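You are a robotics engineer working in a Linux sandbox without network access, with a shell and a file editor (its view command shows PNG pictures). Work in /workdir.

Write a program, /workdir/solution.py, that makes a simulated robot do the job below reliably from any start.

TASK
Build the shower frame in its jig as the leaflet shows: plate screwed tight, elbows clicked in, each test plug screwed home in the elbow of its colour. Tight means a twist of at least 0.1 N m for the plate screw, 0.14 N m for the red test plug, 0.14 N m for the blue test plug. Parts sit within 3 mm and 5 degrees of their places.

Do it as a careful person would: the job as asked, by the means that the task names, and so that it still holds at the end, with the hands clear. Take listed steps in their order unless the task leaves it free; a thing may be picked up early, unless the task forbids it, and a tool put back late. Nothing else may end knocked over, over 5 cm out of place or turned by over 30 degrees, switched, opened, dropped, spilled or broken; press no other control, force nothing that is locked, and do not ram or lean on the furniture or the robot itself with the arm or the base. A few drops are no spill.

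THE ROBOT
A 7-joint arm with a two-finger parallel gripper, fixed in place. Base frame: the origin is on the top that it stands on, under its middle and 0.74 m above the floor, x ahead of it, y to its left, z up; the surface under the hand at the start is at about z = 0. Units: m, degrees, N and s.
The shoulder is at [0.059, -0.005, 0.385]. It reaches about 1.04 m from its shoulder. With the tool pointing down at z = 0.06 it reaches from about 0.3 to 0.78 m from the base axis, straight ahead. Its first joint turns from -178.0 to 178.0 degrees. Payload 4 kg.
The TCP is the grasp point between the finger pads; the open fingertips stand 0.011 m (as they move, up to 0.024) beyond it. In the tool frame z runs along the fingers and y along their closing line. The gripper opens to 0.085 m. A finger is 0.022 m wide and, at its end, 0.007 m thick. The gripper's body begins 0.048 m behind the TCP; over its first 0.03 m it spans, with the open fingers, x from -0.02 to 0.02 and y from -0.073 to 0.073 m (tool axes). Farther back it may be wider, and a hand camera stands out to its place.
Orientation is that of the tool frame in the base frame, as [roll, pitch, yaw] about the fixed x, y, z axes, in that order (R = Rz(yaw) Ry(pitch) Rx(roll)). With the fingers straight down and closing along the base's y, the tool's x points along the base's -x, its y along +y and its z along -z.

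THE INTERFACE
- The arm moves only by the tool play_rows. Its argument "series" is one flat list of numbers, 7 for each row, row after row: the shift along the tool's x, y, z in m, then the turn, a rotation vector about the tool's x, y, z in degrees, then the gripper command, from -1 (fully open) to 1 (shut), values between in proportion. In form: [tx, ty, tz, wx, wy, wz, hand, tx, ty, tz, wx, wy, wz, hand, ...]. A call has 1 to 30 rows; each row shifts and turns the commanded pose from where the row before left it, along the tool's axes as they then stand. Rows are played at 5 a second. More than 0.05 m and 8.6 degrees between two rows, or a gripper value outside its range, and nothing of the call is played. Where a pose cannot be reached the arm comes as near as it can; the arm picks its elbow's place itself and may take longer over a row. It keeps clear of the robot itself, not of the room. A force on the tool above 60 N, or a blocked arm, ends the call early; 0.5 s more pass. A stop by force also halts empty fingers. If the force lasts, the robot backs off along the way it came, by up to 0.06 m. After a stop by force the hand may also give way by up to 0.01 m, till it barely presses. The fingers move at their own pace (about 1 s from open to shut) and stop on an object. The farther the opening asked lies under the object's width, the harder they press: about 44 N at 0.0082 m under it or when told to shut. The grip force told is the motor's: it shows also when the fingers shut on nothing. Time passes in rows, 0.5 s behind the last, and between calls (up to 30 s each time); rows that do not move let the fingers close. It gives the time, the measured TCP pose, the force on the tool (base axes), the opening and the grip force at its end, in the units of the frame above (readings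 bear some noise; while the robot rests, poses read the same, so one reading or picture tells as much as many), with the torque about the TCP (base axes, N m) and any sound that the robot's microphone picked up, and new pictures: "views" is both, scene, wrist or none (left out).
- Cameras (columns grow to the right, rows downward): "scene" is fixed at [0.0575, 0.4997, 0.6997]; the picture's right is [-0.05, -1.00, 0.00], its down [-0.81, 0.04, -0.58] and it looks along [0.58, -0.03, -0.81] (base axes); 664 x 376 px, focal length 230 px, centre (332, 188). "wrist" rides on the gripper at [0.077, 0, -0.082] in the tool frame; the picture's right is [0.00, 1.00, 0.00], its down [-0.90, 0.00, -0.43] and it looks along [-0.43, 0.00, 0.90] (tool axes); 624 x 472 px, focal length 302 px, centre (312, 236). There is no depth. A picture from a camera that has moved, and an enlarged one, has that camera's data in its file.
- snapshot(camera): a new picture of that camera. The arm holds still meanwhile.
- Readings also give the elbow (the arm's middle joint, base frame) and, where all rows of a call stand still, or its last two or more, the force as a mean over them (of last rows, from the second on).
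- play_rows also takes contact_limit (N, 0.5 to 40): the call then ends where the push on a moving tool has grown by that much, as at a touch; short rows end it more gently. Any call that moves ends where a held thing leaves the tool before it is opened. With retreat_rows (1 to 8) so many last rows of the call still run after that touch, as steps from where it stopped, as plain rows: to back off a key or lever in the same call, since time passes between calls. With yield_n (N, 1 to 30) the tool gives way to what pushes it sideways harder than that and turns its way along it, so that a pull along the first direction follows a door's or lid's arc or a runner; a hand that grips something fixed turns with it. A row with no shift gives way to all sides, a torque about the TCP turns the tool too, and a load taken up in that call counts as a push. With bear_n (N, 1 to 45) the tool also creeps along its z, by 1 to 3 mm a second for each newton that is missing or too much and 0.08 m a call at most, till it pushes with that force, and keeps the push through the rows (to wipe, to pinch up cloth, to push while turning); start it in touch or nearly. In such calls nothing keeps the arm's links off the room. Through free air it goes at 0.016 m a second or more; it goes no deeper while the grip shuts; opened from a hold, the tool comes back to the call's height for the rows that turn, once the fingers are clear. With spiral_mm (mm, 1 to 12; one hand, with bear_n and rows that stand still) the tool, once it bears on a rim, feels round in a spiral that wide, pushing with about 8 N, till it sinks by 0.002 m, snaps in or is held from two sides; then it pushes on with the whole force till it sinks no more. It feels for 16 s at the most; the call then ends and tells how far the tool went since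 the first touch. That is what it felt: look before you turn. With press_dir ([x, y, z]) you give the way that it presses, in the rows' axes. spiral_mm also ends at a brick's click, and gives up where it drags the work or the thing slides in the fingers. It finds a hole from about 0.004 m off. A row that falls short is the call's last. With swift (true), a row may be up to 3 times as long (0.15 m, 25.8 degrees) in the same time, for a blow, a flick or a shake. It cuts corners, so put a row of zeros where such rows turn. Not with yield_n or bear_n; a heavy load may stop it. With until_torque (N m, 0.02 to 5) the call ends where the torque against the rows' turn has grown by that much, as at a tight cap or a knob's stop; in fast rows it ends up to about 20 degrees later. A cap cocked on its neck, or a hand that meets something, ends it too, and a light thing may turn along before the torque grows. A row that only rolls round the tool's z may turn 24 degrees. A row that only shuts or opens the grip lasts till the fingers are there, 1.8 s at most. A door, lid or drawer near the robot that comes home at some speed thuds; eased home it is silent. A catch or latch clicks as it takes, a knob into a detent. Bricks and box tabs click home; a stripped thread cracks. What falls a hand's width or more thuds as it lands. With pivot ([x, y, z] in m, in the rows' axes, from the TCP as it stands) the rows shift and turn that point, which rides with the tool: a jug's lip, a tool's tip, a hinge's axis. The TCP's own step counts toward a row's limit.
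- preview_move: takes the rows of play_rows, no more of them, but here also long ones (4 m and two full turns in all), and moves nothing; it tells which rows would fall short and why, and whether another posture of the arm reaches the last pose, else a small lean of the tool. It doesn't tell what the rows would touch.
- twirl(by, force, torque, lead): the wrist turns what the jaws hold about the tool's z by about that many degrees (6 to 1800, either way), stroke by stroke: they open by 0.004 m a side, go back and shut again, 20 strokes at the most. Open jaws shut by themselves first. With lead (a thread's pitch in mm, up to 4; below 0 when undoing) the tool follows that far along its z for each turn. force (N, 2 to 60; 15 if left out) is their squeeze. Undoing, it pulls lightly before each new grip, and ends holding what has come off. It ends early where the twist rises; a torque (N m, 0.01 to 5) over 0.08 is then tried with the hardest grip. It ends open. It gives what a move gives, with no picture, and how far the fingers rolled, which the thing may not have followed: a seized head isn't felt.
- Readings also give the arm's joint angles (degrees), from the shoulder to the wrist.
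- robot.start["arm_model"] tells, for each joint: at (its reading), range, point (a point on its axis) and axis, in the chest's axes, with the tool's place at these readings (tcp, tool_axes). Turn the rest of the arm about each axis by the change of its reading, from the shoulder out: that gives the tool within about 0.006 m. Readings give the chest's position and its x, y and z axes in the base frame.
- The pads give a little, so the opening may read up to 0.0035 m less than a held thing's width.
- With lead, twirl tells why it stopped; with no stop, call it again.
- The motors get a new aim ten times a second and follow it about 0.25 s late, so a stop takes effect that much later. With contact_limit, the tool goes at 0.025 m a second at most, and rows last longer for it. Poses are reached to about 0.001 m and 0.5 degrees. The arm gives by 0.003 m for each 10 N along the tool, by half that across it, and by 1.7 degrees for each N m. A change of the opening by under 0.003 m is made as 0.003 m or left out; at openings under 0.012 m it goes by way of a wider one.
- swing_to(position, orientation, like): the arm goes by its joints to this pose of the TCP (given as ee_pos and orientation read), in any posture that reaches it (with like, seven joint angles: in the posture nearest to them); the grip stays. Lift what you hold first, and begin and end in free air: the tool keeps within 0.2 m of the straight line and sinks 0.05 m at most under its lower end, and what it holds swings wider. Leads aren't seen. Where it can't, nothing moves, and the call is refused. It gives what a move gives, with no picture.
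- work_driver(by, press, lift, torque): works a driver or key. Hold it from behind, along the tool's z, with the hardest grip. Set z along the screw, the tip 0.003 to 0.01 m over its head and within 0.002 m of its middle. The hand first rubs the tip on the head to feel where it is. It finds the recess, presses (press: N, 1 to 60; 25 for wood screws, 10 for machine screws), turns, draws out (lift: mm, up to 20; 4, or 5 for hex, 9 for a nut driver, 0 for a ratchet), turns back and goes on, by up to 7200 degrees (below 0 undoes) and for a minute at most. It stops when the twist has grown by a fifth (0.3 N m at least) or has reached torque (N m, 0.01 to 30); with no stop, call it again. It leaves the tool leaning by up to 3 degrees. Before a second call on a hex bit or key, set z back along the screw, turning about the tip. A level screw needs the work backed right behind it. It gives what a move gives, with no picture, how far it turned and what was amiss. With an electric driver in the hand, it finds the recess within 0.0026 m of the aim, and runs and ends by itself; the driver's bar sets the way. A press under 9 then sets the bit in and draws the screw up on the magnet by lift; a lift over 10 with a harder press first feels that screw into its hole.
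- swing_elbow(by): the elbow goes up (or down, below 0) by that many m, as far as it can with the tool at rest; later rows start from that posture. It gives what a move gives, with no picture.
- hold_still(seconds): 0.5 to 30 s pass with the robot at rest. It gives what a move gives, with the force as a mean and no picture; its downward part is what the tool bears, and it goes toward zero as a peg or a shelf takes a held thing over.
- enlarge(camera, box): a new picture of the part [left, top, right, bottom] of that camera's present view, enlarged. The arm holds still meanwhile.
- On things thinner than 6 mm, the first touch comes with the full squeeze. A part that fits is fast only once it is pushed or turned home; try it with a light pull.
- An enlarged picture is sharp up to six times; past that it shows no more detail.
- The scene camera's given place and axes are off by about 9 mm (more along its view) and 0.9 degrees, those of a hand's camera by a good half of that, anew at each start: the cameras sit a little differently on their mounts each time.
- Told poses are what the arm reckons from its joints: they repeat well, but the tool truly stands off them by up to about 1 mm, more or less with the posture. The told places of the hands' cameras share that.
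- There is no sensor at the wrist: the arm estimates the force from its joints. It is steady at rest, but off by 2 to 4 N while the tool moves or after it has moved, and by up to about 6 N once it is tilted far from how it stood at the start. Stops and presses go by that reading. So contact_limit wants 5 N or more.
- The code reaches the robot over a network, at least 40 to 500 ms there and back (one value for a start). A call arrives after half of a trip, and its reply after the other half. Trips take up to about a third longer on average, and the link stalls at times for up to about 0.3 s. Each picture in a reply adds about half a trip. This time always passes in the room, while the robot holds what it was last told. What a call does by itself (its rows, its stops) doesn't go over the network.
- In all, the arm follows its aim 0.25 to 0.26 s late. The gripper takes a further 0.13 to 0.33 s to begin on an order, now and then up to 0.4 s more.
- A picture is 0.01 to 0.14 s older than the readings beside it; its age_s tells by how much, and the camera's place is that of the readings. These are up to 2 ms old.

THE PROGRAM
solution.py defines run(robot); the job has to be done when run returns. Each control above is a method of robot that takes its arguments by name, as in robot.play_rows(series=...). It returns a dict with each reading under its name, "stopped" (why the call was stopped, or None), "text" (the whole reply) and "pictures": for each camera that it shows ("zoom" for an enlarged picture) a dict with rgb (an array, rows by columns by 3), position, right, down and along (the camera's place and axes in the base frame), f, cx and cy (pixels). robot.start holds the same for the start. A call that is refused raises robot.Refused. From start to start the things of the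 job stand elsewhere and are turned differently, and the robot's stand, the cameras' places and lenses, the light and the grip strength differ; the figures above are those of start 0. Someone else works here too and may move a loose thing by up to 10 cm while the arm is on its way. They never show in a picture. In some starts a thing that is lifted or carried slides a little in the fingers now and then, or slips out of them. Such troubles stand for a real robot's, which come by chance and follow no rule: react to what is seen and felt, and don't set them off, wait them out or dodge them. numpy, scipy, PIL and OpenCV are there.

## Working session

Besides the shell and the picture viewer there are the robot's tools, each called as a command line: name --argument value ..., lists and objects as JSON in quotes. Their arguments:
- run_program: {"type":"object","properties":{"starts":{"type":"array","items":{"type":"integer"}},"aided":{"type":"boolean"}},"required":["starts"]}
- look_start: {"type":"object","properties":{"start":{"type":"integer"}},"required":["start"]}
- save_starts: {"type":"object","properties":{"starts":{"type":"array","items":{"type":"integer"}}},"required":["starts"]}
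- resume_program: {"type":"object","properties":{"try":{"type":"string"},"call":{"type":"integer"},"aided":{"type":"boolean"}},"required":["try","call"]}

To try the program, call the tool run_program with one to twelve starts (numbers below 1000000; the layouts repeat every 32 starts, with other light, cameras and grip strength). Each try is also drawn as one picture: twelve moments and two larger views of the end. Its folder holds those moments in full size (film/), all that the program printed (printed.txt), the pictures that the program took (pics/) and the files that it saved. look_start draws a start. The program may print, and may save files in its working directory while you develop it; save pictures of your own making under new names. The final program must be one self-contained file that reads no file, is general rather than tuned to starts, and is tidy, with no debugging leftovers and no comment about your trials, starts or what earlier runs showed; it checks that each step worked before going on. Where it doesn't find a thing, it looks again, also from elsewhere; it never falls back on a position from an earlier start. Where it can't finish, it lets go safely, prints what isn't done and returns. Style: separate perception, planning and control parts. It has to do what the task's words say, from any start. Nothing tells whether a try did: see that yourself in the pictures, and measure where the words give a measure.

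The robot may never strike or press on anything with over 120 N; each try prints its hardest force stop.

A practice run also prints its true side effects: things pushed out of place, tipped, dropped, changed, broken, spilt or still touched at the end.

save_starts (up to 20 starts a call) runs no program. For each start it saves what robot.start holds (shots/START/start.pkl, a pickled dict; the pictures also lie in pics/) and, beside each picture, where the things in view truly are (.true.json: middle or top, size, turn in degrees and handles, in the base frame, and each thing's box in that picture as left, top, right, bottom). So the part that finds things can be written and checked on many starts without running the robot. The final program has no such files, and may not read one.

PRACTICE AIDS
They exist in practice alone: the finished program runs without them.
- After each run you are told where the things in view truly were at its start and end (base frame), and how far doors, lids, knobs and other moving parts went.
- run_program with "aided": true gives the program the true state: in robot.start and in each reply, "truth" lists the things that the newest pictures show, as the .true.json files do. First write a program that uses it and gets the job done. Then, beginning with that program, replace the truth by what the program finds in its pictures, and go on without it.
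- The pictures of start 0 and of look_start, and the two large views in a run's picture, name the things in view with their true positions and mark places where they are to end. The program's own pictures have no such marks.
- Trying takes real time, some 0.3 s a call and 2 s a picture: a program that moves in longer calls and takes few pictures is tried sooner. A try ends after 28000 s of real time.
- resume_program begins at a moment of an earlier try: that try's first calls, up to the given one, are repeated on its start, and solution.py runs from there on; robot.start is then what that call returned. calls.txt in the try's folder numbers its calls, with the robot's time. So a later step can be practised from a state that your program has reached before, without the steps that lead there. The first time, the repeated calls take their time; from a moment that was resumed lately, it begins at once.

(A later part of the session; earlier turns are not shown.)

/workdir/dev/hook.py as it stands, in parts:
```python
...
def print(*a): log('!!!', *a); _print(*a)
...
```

```bash
cd /workdir && cat src/70_job.py
```

```text
# =============================================================================
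# The job, in the leaflet's order
# =============================================================================

SCREW_TWIST, PLUG_TWIST = 0.1, 0.3
SCREW_OPENING = 15 * MM


def either_way(pose):
    return [pose, pose @ turn(EZ, 180)]


def round_about(*radii):
    """Offsets at which to try for a hole: the middle, and then rings round it."""
    return [(0, 0)] + [(radius * np.cos(angle), radius * np.sin(angle)) for ring, radius in enumerate(radii)
                       for angle in np.linspace(0, 2 * np.pi, 5 + 3 * ring)[:-1] + ring]


class Builder(Handler):
    """The steps of the job. Each starts with an empty hand and may be begun anew after a Trouble."""

    def install(self, thing, grasps, seats, guides, height, entry, tries, peeks=(), snug=None, above=1.5 * MM):
        """Takes a part to one of its seats() and sees that it sits there."""
        number = self.fetch(thing, grasps, seats())
        self.line_up(lambda: seats()[number], height, guides, peeks)
        place = self.lower(seats()[number], entry, tries, above=above)
        if snug is not None:
            self.arm.move(shift(*snug) @ place @ inv(self.load.hold), 0.002)
        self.let_go()
        thing.pose = place
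        if not self.sits(thing):
            raise Trouble(f"the {thing.name} doesn't sit in its place")

    def sits(self, thing):
        """Whether a part is seen level and at its height, close to where it should be."""
        place = thing.pose
        thing.lost = not self.refit(thing, self.views_round(thing.middle, 0.15 + 0.5 * thing.size, 2, 25), 4, 3, tilt=1.5)
        off = apply(thing.pose, thing.shape.probes) - apply(place, thing.shape.probes)
        thing.lost |= off[:, 2].max() > 5.5 * MM or np.hypot(*off.mean(0)[:2]) > 4 * MM
        if not thing.lost:
            thing.pose = flat(*thing.pose[:2, 3], place[2, 3], heading(thing.pose[:3, 0]))
        return not thing.lost

    def fit_stud(self, stud, side):
        jig = self.scene.jig
        self.install(stud, stud_grasps(), lambda: either_way(jig.pose @ shift(0, side * 135 * MM, 15 * MM)),
                     [jig], 0.04, 0.022, round_about(1.5), [jig.pose[:3, 1] * -side * 0.065 + (0, 0, 0.015)],
                     snug=jig.pose[:3, :3] @ (1.6, 1.6, 0) * MM, above=3 * MM)

    def fit_noggin(self, noggin, side):
        scene = self.scene

        def seats():
            ends = []
            for stud in scene.studs:
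                far = np.sign(stud.pose[:3, 0] @ scene.jig.pose[:3, 0])
                ends.append(apply(stud.pose, (far * side * 60 * MM, 0, 31 * MM)))
            return either_way(flat(*np.mean(ends, axis=0), heading(ends[1] - ends[0])))

        tries = [(x, 0) for x in (0, 0.6, -0.6, 1.2, -1.2, 1.8, -1.8)]
        peeks = [scene.jig.pose[:3, 1] * s * 0.09 + (0, 0, 0.03) for s in SIDES]
        self.install(noggin, noggin_grasps(noggin.shape), seats, scene.studs, 0.045, 0.035, tries, peeks, above=7 * MM)

    def plate_seat(self):
        scene = self.scene
        return min(either_way(scene.drilled_noggin.pose @ shift(z=32 * MM)),
                   key=lambda pose: pose[:3, 0] @ scene.jig.pose[:3, 1])

    def fit_plate(self):
        scene = self.scene
        self.install(scene.plate, plate_grasps(), lambda: [self.plate_seat()], [scene.drilled_noggin], 0.02, 0.005,
                     [(0, 0)], [scene.jig.pose[:3, 0] * -0.06 + (0, 0, 0.03)], above=3.5 * MM)

    def plate_error(self):
        """Looks at the plate on its noggin. Returns how far the worse of its rings lies off its place."""
        plate = self.scene.plate
        plate.pose = flat(*plate.pose[:2, 3], self.plate_seat()[2, 3], heading(plate.pose[:3, 0]))
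        views = [self.look_down_at(plate.middle, 0.22)]
        if not (self.refit(plate, views, 4, 0) or self.refit(plate, self.views_round(plate.middle, 0.25), 9, 0)):
            self.hunt(plate)
        self.refit(self.scene.drilled_noggin, views, 2, 0)
        rings = [(side * 75 * MM, 0, 0) for side in SIDES]
        return np.linalg.norm(apply(plate.pose, rings) - apply(self.plate_seat(), rings), axis=1).max()

    def square_plate(self):
        """Sees that the loose plate lies square over its holes; if it doesn't, slides it there."""
        arm, plate = self.arm, self.scene.plate
        for tries in range(4):
            error, seat = self.plate_error(), self.plate_seat()
            if error < 1.35 * MM or tries == 3:
                break
            if error > 0.025 or angle_between(plate.pose[:3, 2], EZ) > 3:
                self.fit_plate()
                continue
            grasp = min(pinches([(0, 0, 3, 0, 0)], 52), key=lambda grasp: self.reach.strain(seat @ grasp.tool))
            tool = flat(*plate.pose[:2, 3], seat[2, 3], heading(plate.pose[:3, 0])) @ grasp.tool
            arm.grip(66 * MM)
            self.travel(shift(z=0.03) @ tool)
            arm.settle(shift(z=0.02) @ tool)
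            if arm.move(tool, 0.004, contact_limit=8):
                arm.grip(0)
                arm.move(seat @ grasp.tool, 0.001, rest=1)
                arm.grip(66 * MM)
                plate.pose = seat
            arm.move(shift(z=0.04) @ arm.aim, 0.015)
        if error > 3.5 * MM:
            raise Trouble("the mixer plate lies askew")

    def stand_screw(self, screw):
        """Takes a lying screw slantwise and lets it down into a hole of the stand."""
        stand = self.scene.stand

        def seats():
            return [stand.pose @ flat(x * MM, 0, 28 * MM, yaw) for x in (-22, 22) for yaw in range(0, 360, 15)]

        if stand.pose is None or not self.refit(stand, [self.look_down_at(stand.middle, 0.18)], 4):
            self.hunt(stand)
        number = self.fetch(screw, slanted_screw_grasps(), seats(), feel=True)
        self.line_up(lambda: seats()[number], 8 * MM, [stand])
        seat = seats()[number]
        tips = apply(seat @ inv(self.load.hold), hand_shape(0.011).probes)[:, 2].min() - stand.pose[2, 3] - 15 * MM
        self.lower(shift(z=-tips) @ seat, 6 * MM + tips, round_about(1.6, 3), 6, 2.5 * MM)
        self.let_go(3 * MM)
        screw.pose = flat(*seat[:2, 3], stand.pose[2, 3] + 23 * MM, 0)

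    def insert_screw(self, screw, side):
        """Takes a screw by way of the stand and lets it down through the plate into its insert."""
        for each in self.scene.screws:
            if each.pose is None or each is screw and screw.lost:
                self.hunt(each)
        if angle_between(screw.pose[:3, 2], EZ) > 30:
            self.stand_screw(screw)
        self.square_plate()
        mouth = self.plate_seat() @ shift(side * 25 * MM)
        found = fit(bore_shape(), mouth, [self.look_down_at(mouth[:3, 3], 0.15, 0.01)], (2 * MM, 2 * MM, 0, 0, 0, 0))
        if found.support < 0.4:
            raise Trouble("the insert doesn't show through the plate's hole")
        seat = found.pose @ shift(z=9 * MM)
        for spin in (0, 30, -30, 60, -60, 90):
            screw.pose = flat(*screw.pose[:3, 3], heading(mouth[:3, 0]) + spin)
            if self.planner.choose(screw, upright_screw_grasps(), [seat]):
                break
        else:
            self.drag(screw)
            raise Trouble(f"the {screw.name} stood where the fingers don't get round it")
        self.pick(screw, upright_screw_grasps(), [seat], height=0.014)
        self.line_up(lambda: seat, 0.016, [])
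        self.straighten((0, 0, -0.016))
        self.lower(seat, 0.014, round_about(1.4, 2.6), 6, 2.5 * MM)
        self.let_go(2 * MM, 0.016)
        screw.pose = seat
        if not self.refit(screw, [self.look_at(screw)], 1.5, 3):
            screw.lost = True
            raise Trouble(f"the {screw.name} doesn't stand in its insert")

    def hover_over(self, thing, opening, height, roll):
        """Brings the fingers over the axis of a screw or plug, turned back by roll for a stroke."""
        self.arm.grip(opening)
        self.travel(tool_down(thing.pose[:3, 3] + height * EZ, self.reach.azimuth(thing.pose[:3, 3]) + roll))

    def reach_round(self, screw, roll):
        """Lowers the open fingers round a screw's head till they touch the plate. Returns the hand's yaw and height."""
        arm, tips = self.arm, fingertip(SCREW_OPENING)
        self.hover_over(screw, SCREW_OPENING, 0.04, roll)
        if not self.refit(screw, [self.look_at(screw)], 2, 3):
            raise Trouble(f"the {screw.name} doesn't show in its insert")
        yaw, plate = heading(arm.aim[:3, 0]), self.plate_seat()[2, 3] + 3 * MM
        arm.settle(tool_down((*screw.pose[:2, 3], screw.pose[2, 3] + 6 * MM + tips), yaw))
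        arm.move(tool_down((*screw.pose[:2, 3], plate - 4 * MM + tips), yaw), 0.0015, contact_limit=6)
        if abs(arm.pose[2, 3] - tips - plate) > 2 * MM:
            raise Trouble(f"the fingers don't get down round the {screw.name}")
        return yaw, arm.pose[2, 3]

    def turn_screw(self, screw, tight):
        """Turns a screw by its head till that is just over the plate, or else on till the pads slide round it."""
        arm, (yaw, touch) = self.arm, self.reach_round(screw, 110)
        plate, before, stuck = touch - fingertip(SCREW_OPENING), None, 0

        def stroke(degrees, rate, clear, **options):
            arm.move(tool_down((*screw.pose[:2, 3], touch + clear), yaw), 0.002, rest=1)
            arm.trust_readings()
            arm.grip(0)
            through = arm.roll(degrees, rate, **options)
            held = arm.opening > 9 * MM
            if not held:
                arm.move(shift(z=4 * MM) @ arm.aim, 0.002)
            arm.grip(SCREW_OPENING)
            arm.roll(-((yaw - heading(arm.aim[:3, 0]) + 30) % 360 - 30), rest=1)
            return held, through

        for _ in range(24):
            left = screw.pose[2, 3] - plate
            if left < 1.3 * MM and not tight:
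                return arm.move(shift(z=0.04) @ arm.aim, 0.01)
            degrees = 225 if left > 1.3 * MM else 135
            clear = max(left - 2.5 * MM, 0.25 * MM + min(degrees / 330 * MM, max(left, 0)))
            held, _ = stroke(degrees, 22.5 if left > 1.3 * MM else 15, 0.2 * MM if stuck else clear)
            view = self.look_at(screw)
            if not (self.refit(screw, [view], 0.4, 2) or self.refit(screw, [view], 1.5, 1)):
                raise Trouble(f"the {screw.name} doesn't show in its insert")
            still = before is not None and looks_the_same(before, view, apply(screw.pose, (0, 0, 4 * MM)), 2.8 * MM)
            before, stuck = view, stuck + held if still else 0
            if stuck == 2:
                break
        if stuck < 2 or screw.pose[2, 3] - plate > 1.5 * MM:
            raise Trouble(f"the {screw.name} doesn't go home")
        felt = 0
        for _ in range(8):
            stroke(24, 3, 0)
            felt += stroke(20, 4, 0.2 * MM, until_torque=SCREW_TWIST) == (True, False)
            if felt == 2:
                return arm.move(shift(z=0.04) @ arm.aim, 0.01)
        raise Trouble(f"the {screw.name} is home, but its twist wasn't felt")

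    def slacken(self, screw):
        """Undoes a screw by a third of a turn."""
        arm, (yaw, touch) = self.arm, self.reach_round(screw, -20)
        arm.move(tool_down((*screw.pose[:2, 3], touch + 0.3 * MM), yaw), 0.002, rest=1)
        arm.grip(0)
        arm.roll(-120, 10)
        arm.grip(SCREW_OPENING)
        arm.move(shift(z=0.04) @ arm.aim, 0.01)

    def clamp_plate(self, screw):
        """Squares the plate and tightens a screw on it. If the plate creeps round meanwhile, does that again."""
        for tries in range(3):
            if tries:
                self.slacken(screw)
            self.square_plate()
            self.turn_screw(screw, True)
            if self.plate_error() < 1.7 * MM:
                return

    def elbow_seat(self, colour):
        scene = self.scene
        ring = apply(scene.plate.pose, ((75 if colour == "blue" else -75) * MM, 0, 3 * MM))
        clip = min(apply(scene.clip_noggin.pose, [(s * 75 * MM, 0, 0) for s in SIDES]),
                   key=lambda point: np.linalg.norm(point - ring))
        return flat(*ring, heading(clip - ring))

    def lay_elbow(self, colour):
        """Lays an elbow with its foot in the ring of its colour and its pipe in the clip."""
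        scene = self.scene
        views = self.views_round(apply(self.elbow_seat(colour), (0.05, 0, 0)), 0.24, 2)
        for guide in (scene.plate, scene.clip_noggin):
            if not self.refit(guide, views, 4, 0):
                raise Trouble(f"the {guide.name} doesn't show in its place")
        self.install(scene.elbows[colour], elbow_grasps(), lambda: [shift(z=MM) @ self.elbow_seat(colour)], [],
                     0.03, 0.014, round_about(1.2))

    def click_in(self, colour):
        """Presses on an elbow's socket, or beside it if the plug is in it, till it snaps."""
        arm, elbow = self.arm, self.scene.elbows[colour]
        spot, opening, height = (0, 0, 40 * MM), 19 * MM, 0.012
        if self.scene.plugs[colour].riding:
            spot, opening, height = (36 * MM, 0, 23 * MM), 0, 0.07
        yaw = heading(elbow.pose[:3, 0]) + 180 if opening == 0 else self.reach.azimuth(elbow.pose[:3, 3])
        arm.heard = []
        return self.press_down(tool_down(apply(elbow.pose, spot) + fingertip(opening) * EZ, yaw), opening, height,
                               lambda: "snap" in arm.heard)

    def fit_elbow(self, colour):
        self.lay_elbow(colour)
        if not self.click_in(colour):
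            raise Trouble(f"the {colour} elbow didn't click")

    def set_plug(self, colour):
        """Stands a plug in the thread of its elbow."""
        scene, plug, elbow = self.scene, self.scene.plugs[colour], self.scene.elbows[colour]
        if not self.refit(elbow, [self.look_down_at(elbow.pose[:3, 3] + 0.03 * EZ, 0.19)], 3, 0):
            raise Trouble(f"the {elbow.name} doesn't show in its place")
        seats = [flat(*elbow.pose[:2, 3], elbow.pose[2, 3] + 33 * MM, yaw) for yaw in range(0, 360, 30)]
        seat = seats[self.fetch(plug, plug_grasps(), seats)]
        self.line_up(lambda: seat, 0.02, [])
        self.lower(shift(z=2.5 * MM) @ seat, 9 * MM, round_about(1.2, 2.4), 6, 2.5 * MM, 0)
        self.let_go()
        plug.pose = seat
        plug.lost = not self.refit(plug, [self.look_at(plug)], 1.5, 3)
        if plug.lost:
            raise Trouble(f"the {plug.name} doesn't stand in its elbow")

    def find_plug(self, colour):
        """Sees how a plug stands in its elbow, whichever way it is turned."""
        plug, elbow = self.scene.plugs[colour], self.scene.elbows[colour]
        views = self.views_round(elbow.pose[:3, 3] + 0.05 * EZ, 0.19, 2)
        found = max((fit(plug.shape, shift(z=30 * MM) @ elbow.pose @ turn(EZ, spin), views, (2 * MM, 2 * MM, 3 * MM, 0, 0, 14),
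                         self.scene.bodies(plug)) for spin in plug.spins), key=lambda found: found.merit)
        if found.merit < plug.sure:
            raise Trouble(f"the {plug.name} doesn't show in its elbow")
        plug.pose = flat(*found.pose[:3, 3], heading(found.pose[:3, 0]))

    def tighten_plug(self, colour):
        """Turns a plug with the fingers loose round its wing, like a spanner, till the wing pries them apart."""
        arm, plug, elbow = self.arm, self.scene.plugs[colour], self.scene.elbows[colour]
        out, tight, opening = self.reach.azimuth(plug.pose[:3, 3]), False, 13.5 * MM

        def pries():
            arm.roll(-6)
            for _ in range(8):
                arm.roll(2.5, rest=1)
                if arm.opening > opening + 2.2 * MM:
                    return True
            return False

        for _ in range(16):
            self.secure(colour)
            self.hover_over(plug, opening, 0.07, 50 + wrap(heading(plug.pose[:3, 0]) - out - 50, 180))
            if not self.refit(plug, [self.look_at(plug)], 1.5, 1.5):
                self.find_plug(colour)
                continue
            left = plug.pose[2, 3] - elbow.pose[2, 3] - 27.5 * MM
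            if tight and left < 2 * MM:
                return
            yaw = heading(arm.aim[:3, 0]) + wrap(heading(plug.pose[:3, 0]) - heading(arm.aim[:3, 0]), 180)
            tool = tool_down(plug.pose[:3, 3] + (20 * MM + fingertip(opening)) * EZ, yaw)
            arm.settle(shift(z=0.02) @ tool)
            if not arm.move(tool, 0.005, contact_limit=6):
                arm.move(shift(z=0.025) @ arm.aim, 0.01)
                self.find_plug(colour)
                continue
            through = arm.roll(min(190, wrap(yaw - out) + 130), 6.5 if left < 1.8 * MM else 15, until_torque=PLUG_TWIST)
            tight = (not through or arm.opening > opening + 1.5 * MM) and pries()
            turned = max(0, (yaw - heading(arm.pose[:3, 0]) + 20) % 360 - 30 - 6 * tight)
            arm.roll(-10 - 6 * tight)
            arm.grip(2 * opening)
            arm.move(shift(z=0.025) @ arm.aim, 0.01)
            plug.pose = plug.pose @ turn(EZ, -turned) @ shift(z=-turned / 360 * 1.8 * MM)
        raise Trouble(f"the {plug.name} doesn't go home")

    def secure(self, colour):
        """Clicks an elbow in again, with its plug, if it was heard to pop out."""
        plug, elbow = self.scene.plugs[colour], self.scene.elbows[colour]
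        plug.riding |= [sound for sound in self.arm.heard if sound in ("pop", "snap")][-1:] == ["pop"]
        if plug.riding and not (self.sits(elbow) and self.click_in(colour)):
            self.fit_elbow(colour)
        plug.riding = False

    def inspect(self):
        """Measures the finished frame against the jig."""
        scene = self.scene
        places = [(scene.studs[0], 0, -135, 15, 0), (scene.studs[1], 0, 135, 15, 0),
                  (scene.drilled_noggin, 60, 0, 46, 90), (scene.clip_noggin, -60, 0, 46, 90), (scene.plate, 60, 0, 78, 90),
                  (scene.elbows["red"], 60, 75, 81, 0), (scene.elbows["blue"], 60, -75, 81, 0)]
        views = self.views_round(apply(scene.jig.pose, (0, 0, 0.06)), 0.33)
        self.refit(scene.jig, views, 1.5, 0)
        faults = []
        for thing, x, y, z, yaw in places:
            thing.pose[2, 3] = scene.jig.pose[2, 3] + z * MM
            seen = self.refit(thing, views, 4, 0) > 0
            distance, angle = min((gap(thing.pose, place) for place in either_way(scene.jig.pose @ flat(x * MM, y * MM, z * MM, yaw))),
                                  key=lambda both: both[1])
            if not seen:
                faults.append(f"the {thing.name} doesn't show in its place")
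            elif distance > 3 * MM or angle > 5:
                faults.append(f"the {thing.name} is {distance / MM:.1f} mm and {angle:.1f} degrees off its place")
        if faults:
            raise Trouble("; ".join(faults))

    def steps(self):
        scene, partial = self.scene, functools.partial
        return [("survey of the bench", self.survey),
                *[(f"{name} stud in the jig", lambda i=i: self.fit_stud(scene.studs[i], SIDES[i]))
                  for i, name in enumerate(("right", "left"))],
                ("drilled noggin on the studs", partial(self.fit_noggin, scene.drilled_noggin, 1)),
                ("clip noggin on the studs", partial(self.fit_noggin, scene.clip_noggin, -1)),
                ("mixer plate on the drilled noggin", self.fit_plate),
                *[(f"{screw.name} in its insert", partial(self.insert_screw, screw, side))
                  for screw, side in zip(scene.screws, SIDES)],
                *[(f"{screw.name} run down", partial(self.turn_screw, screw, False)) for screw in scene.screws],
                ("mixer plate square and first plate screw tight", partial(self.clamp_plate, scene.screws[0])),
                ("second plate screw tight", partial(self.turn_screw, scene.screws[1], True)),
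                *[(f"{colour} elbow clicked in", partial(self.fit_elbow, colour)) for colour in COLOURS],
                *[step for colour in COLOURS for step in (
                    (f"{colour} test plug in its elbow", partial(self.set_plug, colour)),
                    (f"{colour} test plug tight", partial(self.tighten_plug, colour)))],
                ("inspection of the frame", self.inspect)]

    def free_hand(self):
        """Puts down what the fingers hold, or else lets go and rises a little."""
        arm = self.arm
        if self.load:
            self.put_aside()
        elif arm.pose[2, 3] < 0.17:
            arm.grip(min(FULL_OPENING, max(arm.opening + 5 * MM, 15 * MM)))
            arm.move(shift(*0.04 * way_out(arm.aim)) @ arm.aim, 0.01)

    def withdraw(self):
        self.free_hand()
        self.open_hand()
        self.travel(self.reach.polar(0.36, self.reach.azimuth(self.arm.aim[:3, 3]), 0.33))

    def attempt(self, name, step):
        """Tries a step a few times. Tells whether it worked."""
        for tries in range(12):
            try:
                if tries:
                    self.free_hand()
                step()
                return True
            except Exception as trouble:  # also a refused call, or a fit that breaks down on a poor picture
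                print(f"{name}: {trouble}")
        return False


def run(robot):
    builder = Builder(robot)
    steps = builder.steps()
    while steps and builder.attempt(*steps[0]):
        steps.pop(0)
    builder.attempt("hand clear", builder.withdraw)
    print("not done: " + "; ".join(name for name, _ in steps) if steps else "the shower frame is built")
```

```bash
cd /workdir && cat > solution.py <<'E'
def run(robot):
    print([l for l in robot.start["text"].splitlines() if any(k in l for k in ("stop", "heard", "force", "ee_pos", "width"))])
E
```

```text
(no output)
```

resume_program --try "062_start246" --call 653

```text
start 246: the program ran to its end; ended at 1231 s after 0 calls; force stops 0; side effects: none; picture: runs/064_start246/film.png
truly, at the start (base frame, m): housed stud middle [0.255, 0.508, 0.032], turned -1.0 degrees; housed stud middle [0.26, -0.167, 0.032], turned 7.0 degrees; drilled noggin middle [0.409, 0.371, 0.016], turned 9.0 degrees; clip noggin middle [0.247, 0.281, 0.029], turned 0.0 degrees; mixer plate middle [0.493, 0.132, 0.01], turned -89.0 degrees; plate screw middle [0.449, 0.001, 0.004], turned -53.0 degrees; red elbow tail middle [0.458, -0.362, 0.02], turned -180.0 degrees; red test plug middle [0.633, -0.233, 0.019], turned 53.0 degrees; plate screw middle [0.54, -0.198, 0.004], turned 17.0 degrees; blue elbow tail middle [0.281, -0.272, 0.02], turned -69.0 degrees; blue test plug middle [0.421, -0.198, 0.019], turned -16.0 degrees; leaflet middle [0.634, 0.065, 0.133], turned -90.0 degrees
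truly, at the end (base frame, m): housed stud middle [0.296, 0.2, 0.047], turned 0.0 degrees; housed stud middle [0.295, -0.069, 0.047], turned 0.0 degrees; drilled noggin middle [0.356, 0.065, 0.062], turned 90.0 degrees; clip noggin middle [0.235, 0.066, 0.075], turned 90.0 degrees; mixer plate middle [0.355, 0.066, 0.087], turned -90.0 degrees; plate screw middle [0.356, 0.09, 0.075], turned -88.0 degrees; red elbow tail middle [0.274, 0.141, 0.101], turned -90.0 degrees; red test plug middle [0.633, -0.233, 0.019], turned 53.0 degrees; plate screw middle [0.356, 0.04, 0.075], turned -87.0 degrees; blue elbow tail middle [0.281, -0.272, 0.02], turned -69.0 degrees; blue test plug middle [0.421, -0.198, 0.019], turned -16.0 degrees; leaflet middle [0.634, 0.065, 0.133], turned -90.0 degrees
['ee_pos: [0.3561, 0.1409, 0.1455]', 'force: [0.8, -0.5, 1.5]', 'mean force: [0.15, -0.38, 5.01]', 'gripper_width: 0.0189', 'gripper_force: 0.1']
```

```bash
cd /workdir && cat solution.py | head -5 && ls -la dev/good_062.py && grep -h "stops so far" -r runs/*/log.txt | head -3 | cut -c1-200
```

```text
def run(robot):
    print([l for l in robot.start["text"].splitlines() if any(k in l for k in ("stop", "heard", "force", "ee_pos", "width"))])
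-rw-r--r-- 1 agent agent 145335 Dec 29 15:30 dev/good_062.py
  #317 twirl 0 {'by': np.float64(540.0), 'lead': np.float64(0.02), 'torque': 0.18} t748.0 [356.8, 190.9, 108.9] [180.0, 0.4, -132.4] F[1.3, -2.6, 8.3] T[0.29, 0.12, 0.2] w0.0 q[57, 42, 35, 126, -54, 2
  #319 play_rows 4  t749.9 [355.8, 192.5, 105.9] [179.8, -0.1, -132.1] F[1.0, 1.6, 7.0] T[0.27, 0.03, 0.28] w18.4 q[57, 42, 35, 126, -53, 28, -113] ez0.69 stops so far: 1, the hardest at 60 N
  #320 play_rows 4  t751.3 [356.4, 191.7, 106.3] [179.9, -0.1, -132.1] F[1.9, 1.3, 7.0] T[0.19, 0.11, 0.21] w18.1 q[57, 42, 35, 126, -53, 29, -113] ez0.69 stops so far: 1, the hardest at 60 N
```

resume_program --try "062_start246" --call 918

```text
start 246: the program ran to its end; ended at 1796 s after 0 calls; force stops 0; side effects: none; picture: runs/065_start246/film.png
truly, at the start (base frame, m): housed stud middle [0.255, 0.508, 0.032], turned -1.0 degrees; housed stud middle [0.26, -0.167, 0.032], turned 7.0 degrees; drilled noggin middle [0.409, 0.371, 0.016], turned 9.0 degrees; clip noggin middle [0.247, 0.281, 0.029], turned 0.0 degrees; mixer plate middle [0.493, 0.132, 0.01], turned -89.0 degrees; plate screw middle [0.449, 0.001, 0.004], turned -53.0 degrees; red elbow tail middle [0.458, -0.362, 0.02], turned -180.0 degrees; red test plug middle [0.633, -0.233, 0.019], turned 53.0 degrees; plate screw middle [0.54, -0.198, 0.004], turned 17.0 degrees; blue elbow tail middle [0.281, -0.272, 0.02], turned -69.0 degrees; blue test plug middle [0.421, -0.198, 0.019], turned -16.0 degrees; leaflet middle [0.634, 0.065, 0.133], turned -90.0 degrees
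truly, at the end (base frame, m): housed stud middle [0.296, 0.201, 0.047], turned 0.0 degrees; housed stud middle [0.295, -0.069, 0.047], turned 0.0 degrees; drilled noggin middle [0.356, 0.065, 0.062], turned 90.0 degrees; clip noggin middle [0.235, 0.066, 0.075], turned 90.0 degrees; mixer plate middle [0.356, 0.066, 0.087], turned -90.0 degrees; plate screw middle [0.356, 0.09, 0.075], turned -88.0 degrees; red elbow tail middle [0.274, 0.141, 0.101], turned -90.0 degrees; red test plug middle [0.355, 0.141, 0.129], turned 120.0 degrees; plate screw middle [0.356, 0.04, 0.075], turned -87.0 degrees; blue elbow tail middle [0.275, -0.009, 0.101], turned -90.0 degrees; blue test plug middle [0.356, -0.01, 0.13], turned -90.0 degrees; leaflet middle [0.634, 0.065, 0.133], turned -90.0 degrees
['ee_pos: [0.4115, 0.0786, 0.3298]', 'force: [0.6, -0.1, -1.1]', 'gripper_width: 0.0847', 'gripper_force: 0.2']
```

```bash
cd /workdir && cp solution.py dev/probe.py && cp dev/good_062.py solution.py && wc -l solution.py
```

```text
2735 solution.py
```

```bash
cd /workdir && wc -l runs/065_start246/calls.txt; python - <<'E'
import numpy as np
def load(p):
    rows=[l.split() for l in open(p)]
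    t=np.array([float(r[1]) for r in rows]); return rows,np.diff(np.r_[0,t])
a,da=load('runs/062_start246/calls.txt')
try:
    b,db=load('runs/065_start246/calls.txt')
    n=min(len(a),len(b))
    for i in range(n):
        if abs(da[i]-db[i])>0.45: print(a[i],round(da[i],1),round(db[i],1))
except Exception as e: print(e)
print(' '.join(f"{r[0]}{r[3][:2]}{d:.1f}" for r,d in zip(a,da) if int(r[0])>725))
E
```

```text
918 runs/065_start246/calls.txt
['653', '1227.8', 's', 'play_rows'] 2.0 5.4
['741', '1408.8', 's', 'play_rows'] 4.4 3.2
['790', '1526.5', 's', 'play_rows'] 0.8 1.3
['883', '1724.4', 's', 'play_rows'] 7.8 6.6
726en0.2 727pl1.5 728pl1.8 729pl3.3 730pl0.8 731pl1.2 732pl1.6 733pl1.6 734pl1.3 735pl3.3 736sw8.5 737pl1.6 738en0.1 739pl1.6 740pl1.8 741pl4.4 742pl0.8 743pl1.2 744pl1.6 745pl1.6 746pl1.4 747pl3.3 748sw8.6 749pl1.6 750en0.1 751pl1.5 752pl2.0 753pl3.2 754pl0.8 755pl1.2 756pl1.6 757pl1.2 758pl1.3 759pl3.3 760sw8.5 761pl1.6 762en0.2 763pl1.5 764pl1.8 765pl6.5 766pl0.9 767pl1.2 768pl1.6 769pl1.4 770pl1.4 771pl3.2 772sw8.5 773pl1.6 774en0.2 775pl1.4 776pl2.1 777pl6.6 778pl0.8 779pl1.2 780pl1.6 781pl1.4 782pl1.4 783pl3.2 784sw8.6 785pl1.5 786en0.2 787pl1.5 788pl1.8 789pl7.2 790pl0.8 791pl1.0 792pl1.0 793pl1.0 794pl1.5 795pl1.0 796pl1.1 797pl1.0 798pl1.6 799pl1.2 800pl1.4 801sw8.4 802pl1.6 803en0.2 804pl2.0 805sw2.2 806sn0.1 807sw2.1 808sn0.1 809sw5.0 810pl1.6 811en0.1 812pl1.9 813pl1.6 814en0.1 815pl1.5 816pl2.4 817pl1.6 818pl1.6 819en0.1 820pl2.6 821sw6.3 822pl1.6 823en0.1 824pl1.8 825pl2.0 826pl1.2 827pl1.8 828en0.2 829pl1.3 830sw10.2 831pl1.6 832en0.1 833pl1.5 834pl1.9 835pl3.1 836pl0.8 837pl1.4 838pl1.6 839pl1.4 840pl1.4 841pl3.2 842sw8.7 843pl1.6 844en0.1 845pl1.5 846pl1.8 847pl3.2 848pl0.9 849pl1.2 850pl1.6 851pl1.0 852pl1.4 853pl3.1 854sw8.8 855pl1.6 856en0.1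 857pl1.5 858pl2.0 859pl3.3 860pl0.7 861pl1.3 862pl1.6 863pl1.2 864pl1.4 865pl3.2 866sw8.7 867pl1.6 868en0.1 869pl1.5 870pl2.0 871pl6.6 872pl0.8 873pl1.4 874pl1.6 875pl1.2 876pl1.4 877pl3.4 878sw8.7 879pl1.6 880en0.1 881pl1.5 882pl2.0 883pl7.8 884pl0.8 885pl1.2 886pl1.6 887pl1.2 888pl1.4 889pl3.4 890sw8.7 891pl1.6 892en0.1 893pl1.5 894pl1.5 895pl1.9 896pl7.3 897pl1.4 898pl1.0 899pl1.0 900pl1.0 901pl1.5 902pl1.1 903pl1.0 904pl1.0 905pl1.6 906pl1.2 907pl1.4 908sw8.3 909pl1.6 910en0.1 911pl2.1 912sw2.3 913sn0.1 914sw3.7 915sn0.1 916sw3.6 917sn0.1 918sw2.5
```

```bash
cd /workdir && cmp solution.py dev/good_062.py && echo "clean in place"; echo "crack mentions: $(cat runs/0[45]*/log.txt runs/06*/log.txt | grep -c -i crack)"; cat runs/059*/log.txt runs/063*/log.txt | grep -o "heard: [a-z ,]*" | sort | uniq -c
```

```text
clean in place
crack mentions: 0
     28 heard: snap
      5 heard: thud stopped
```

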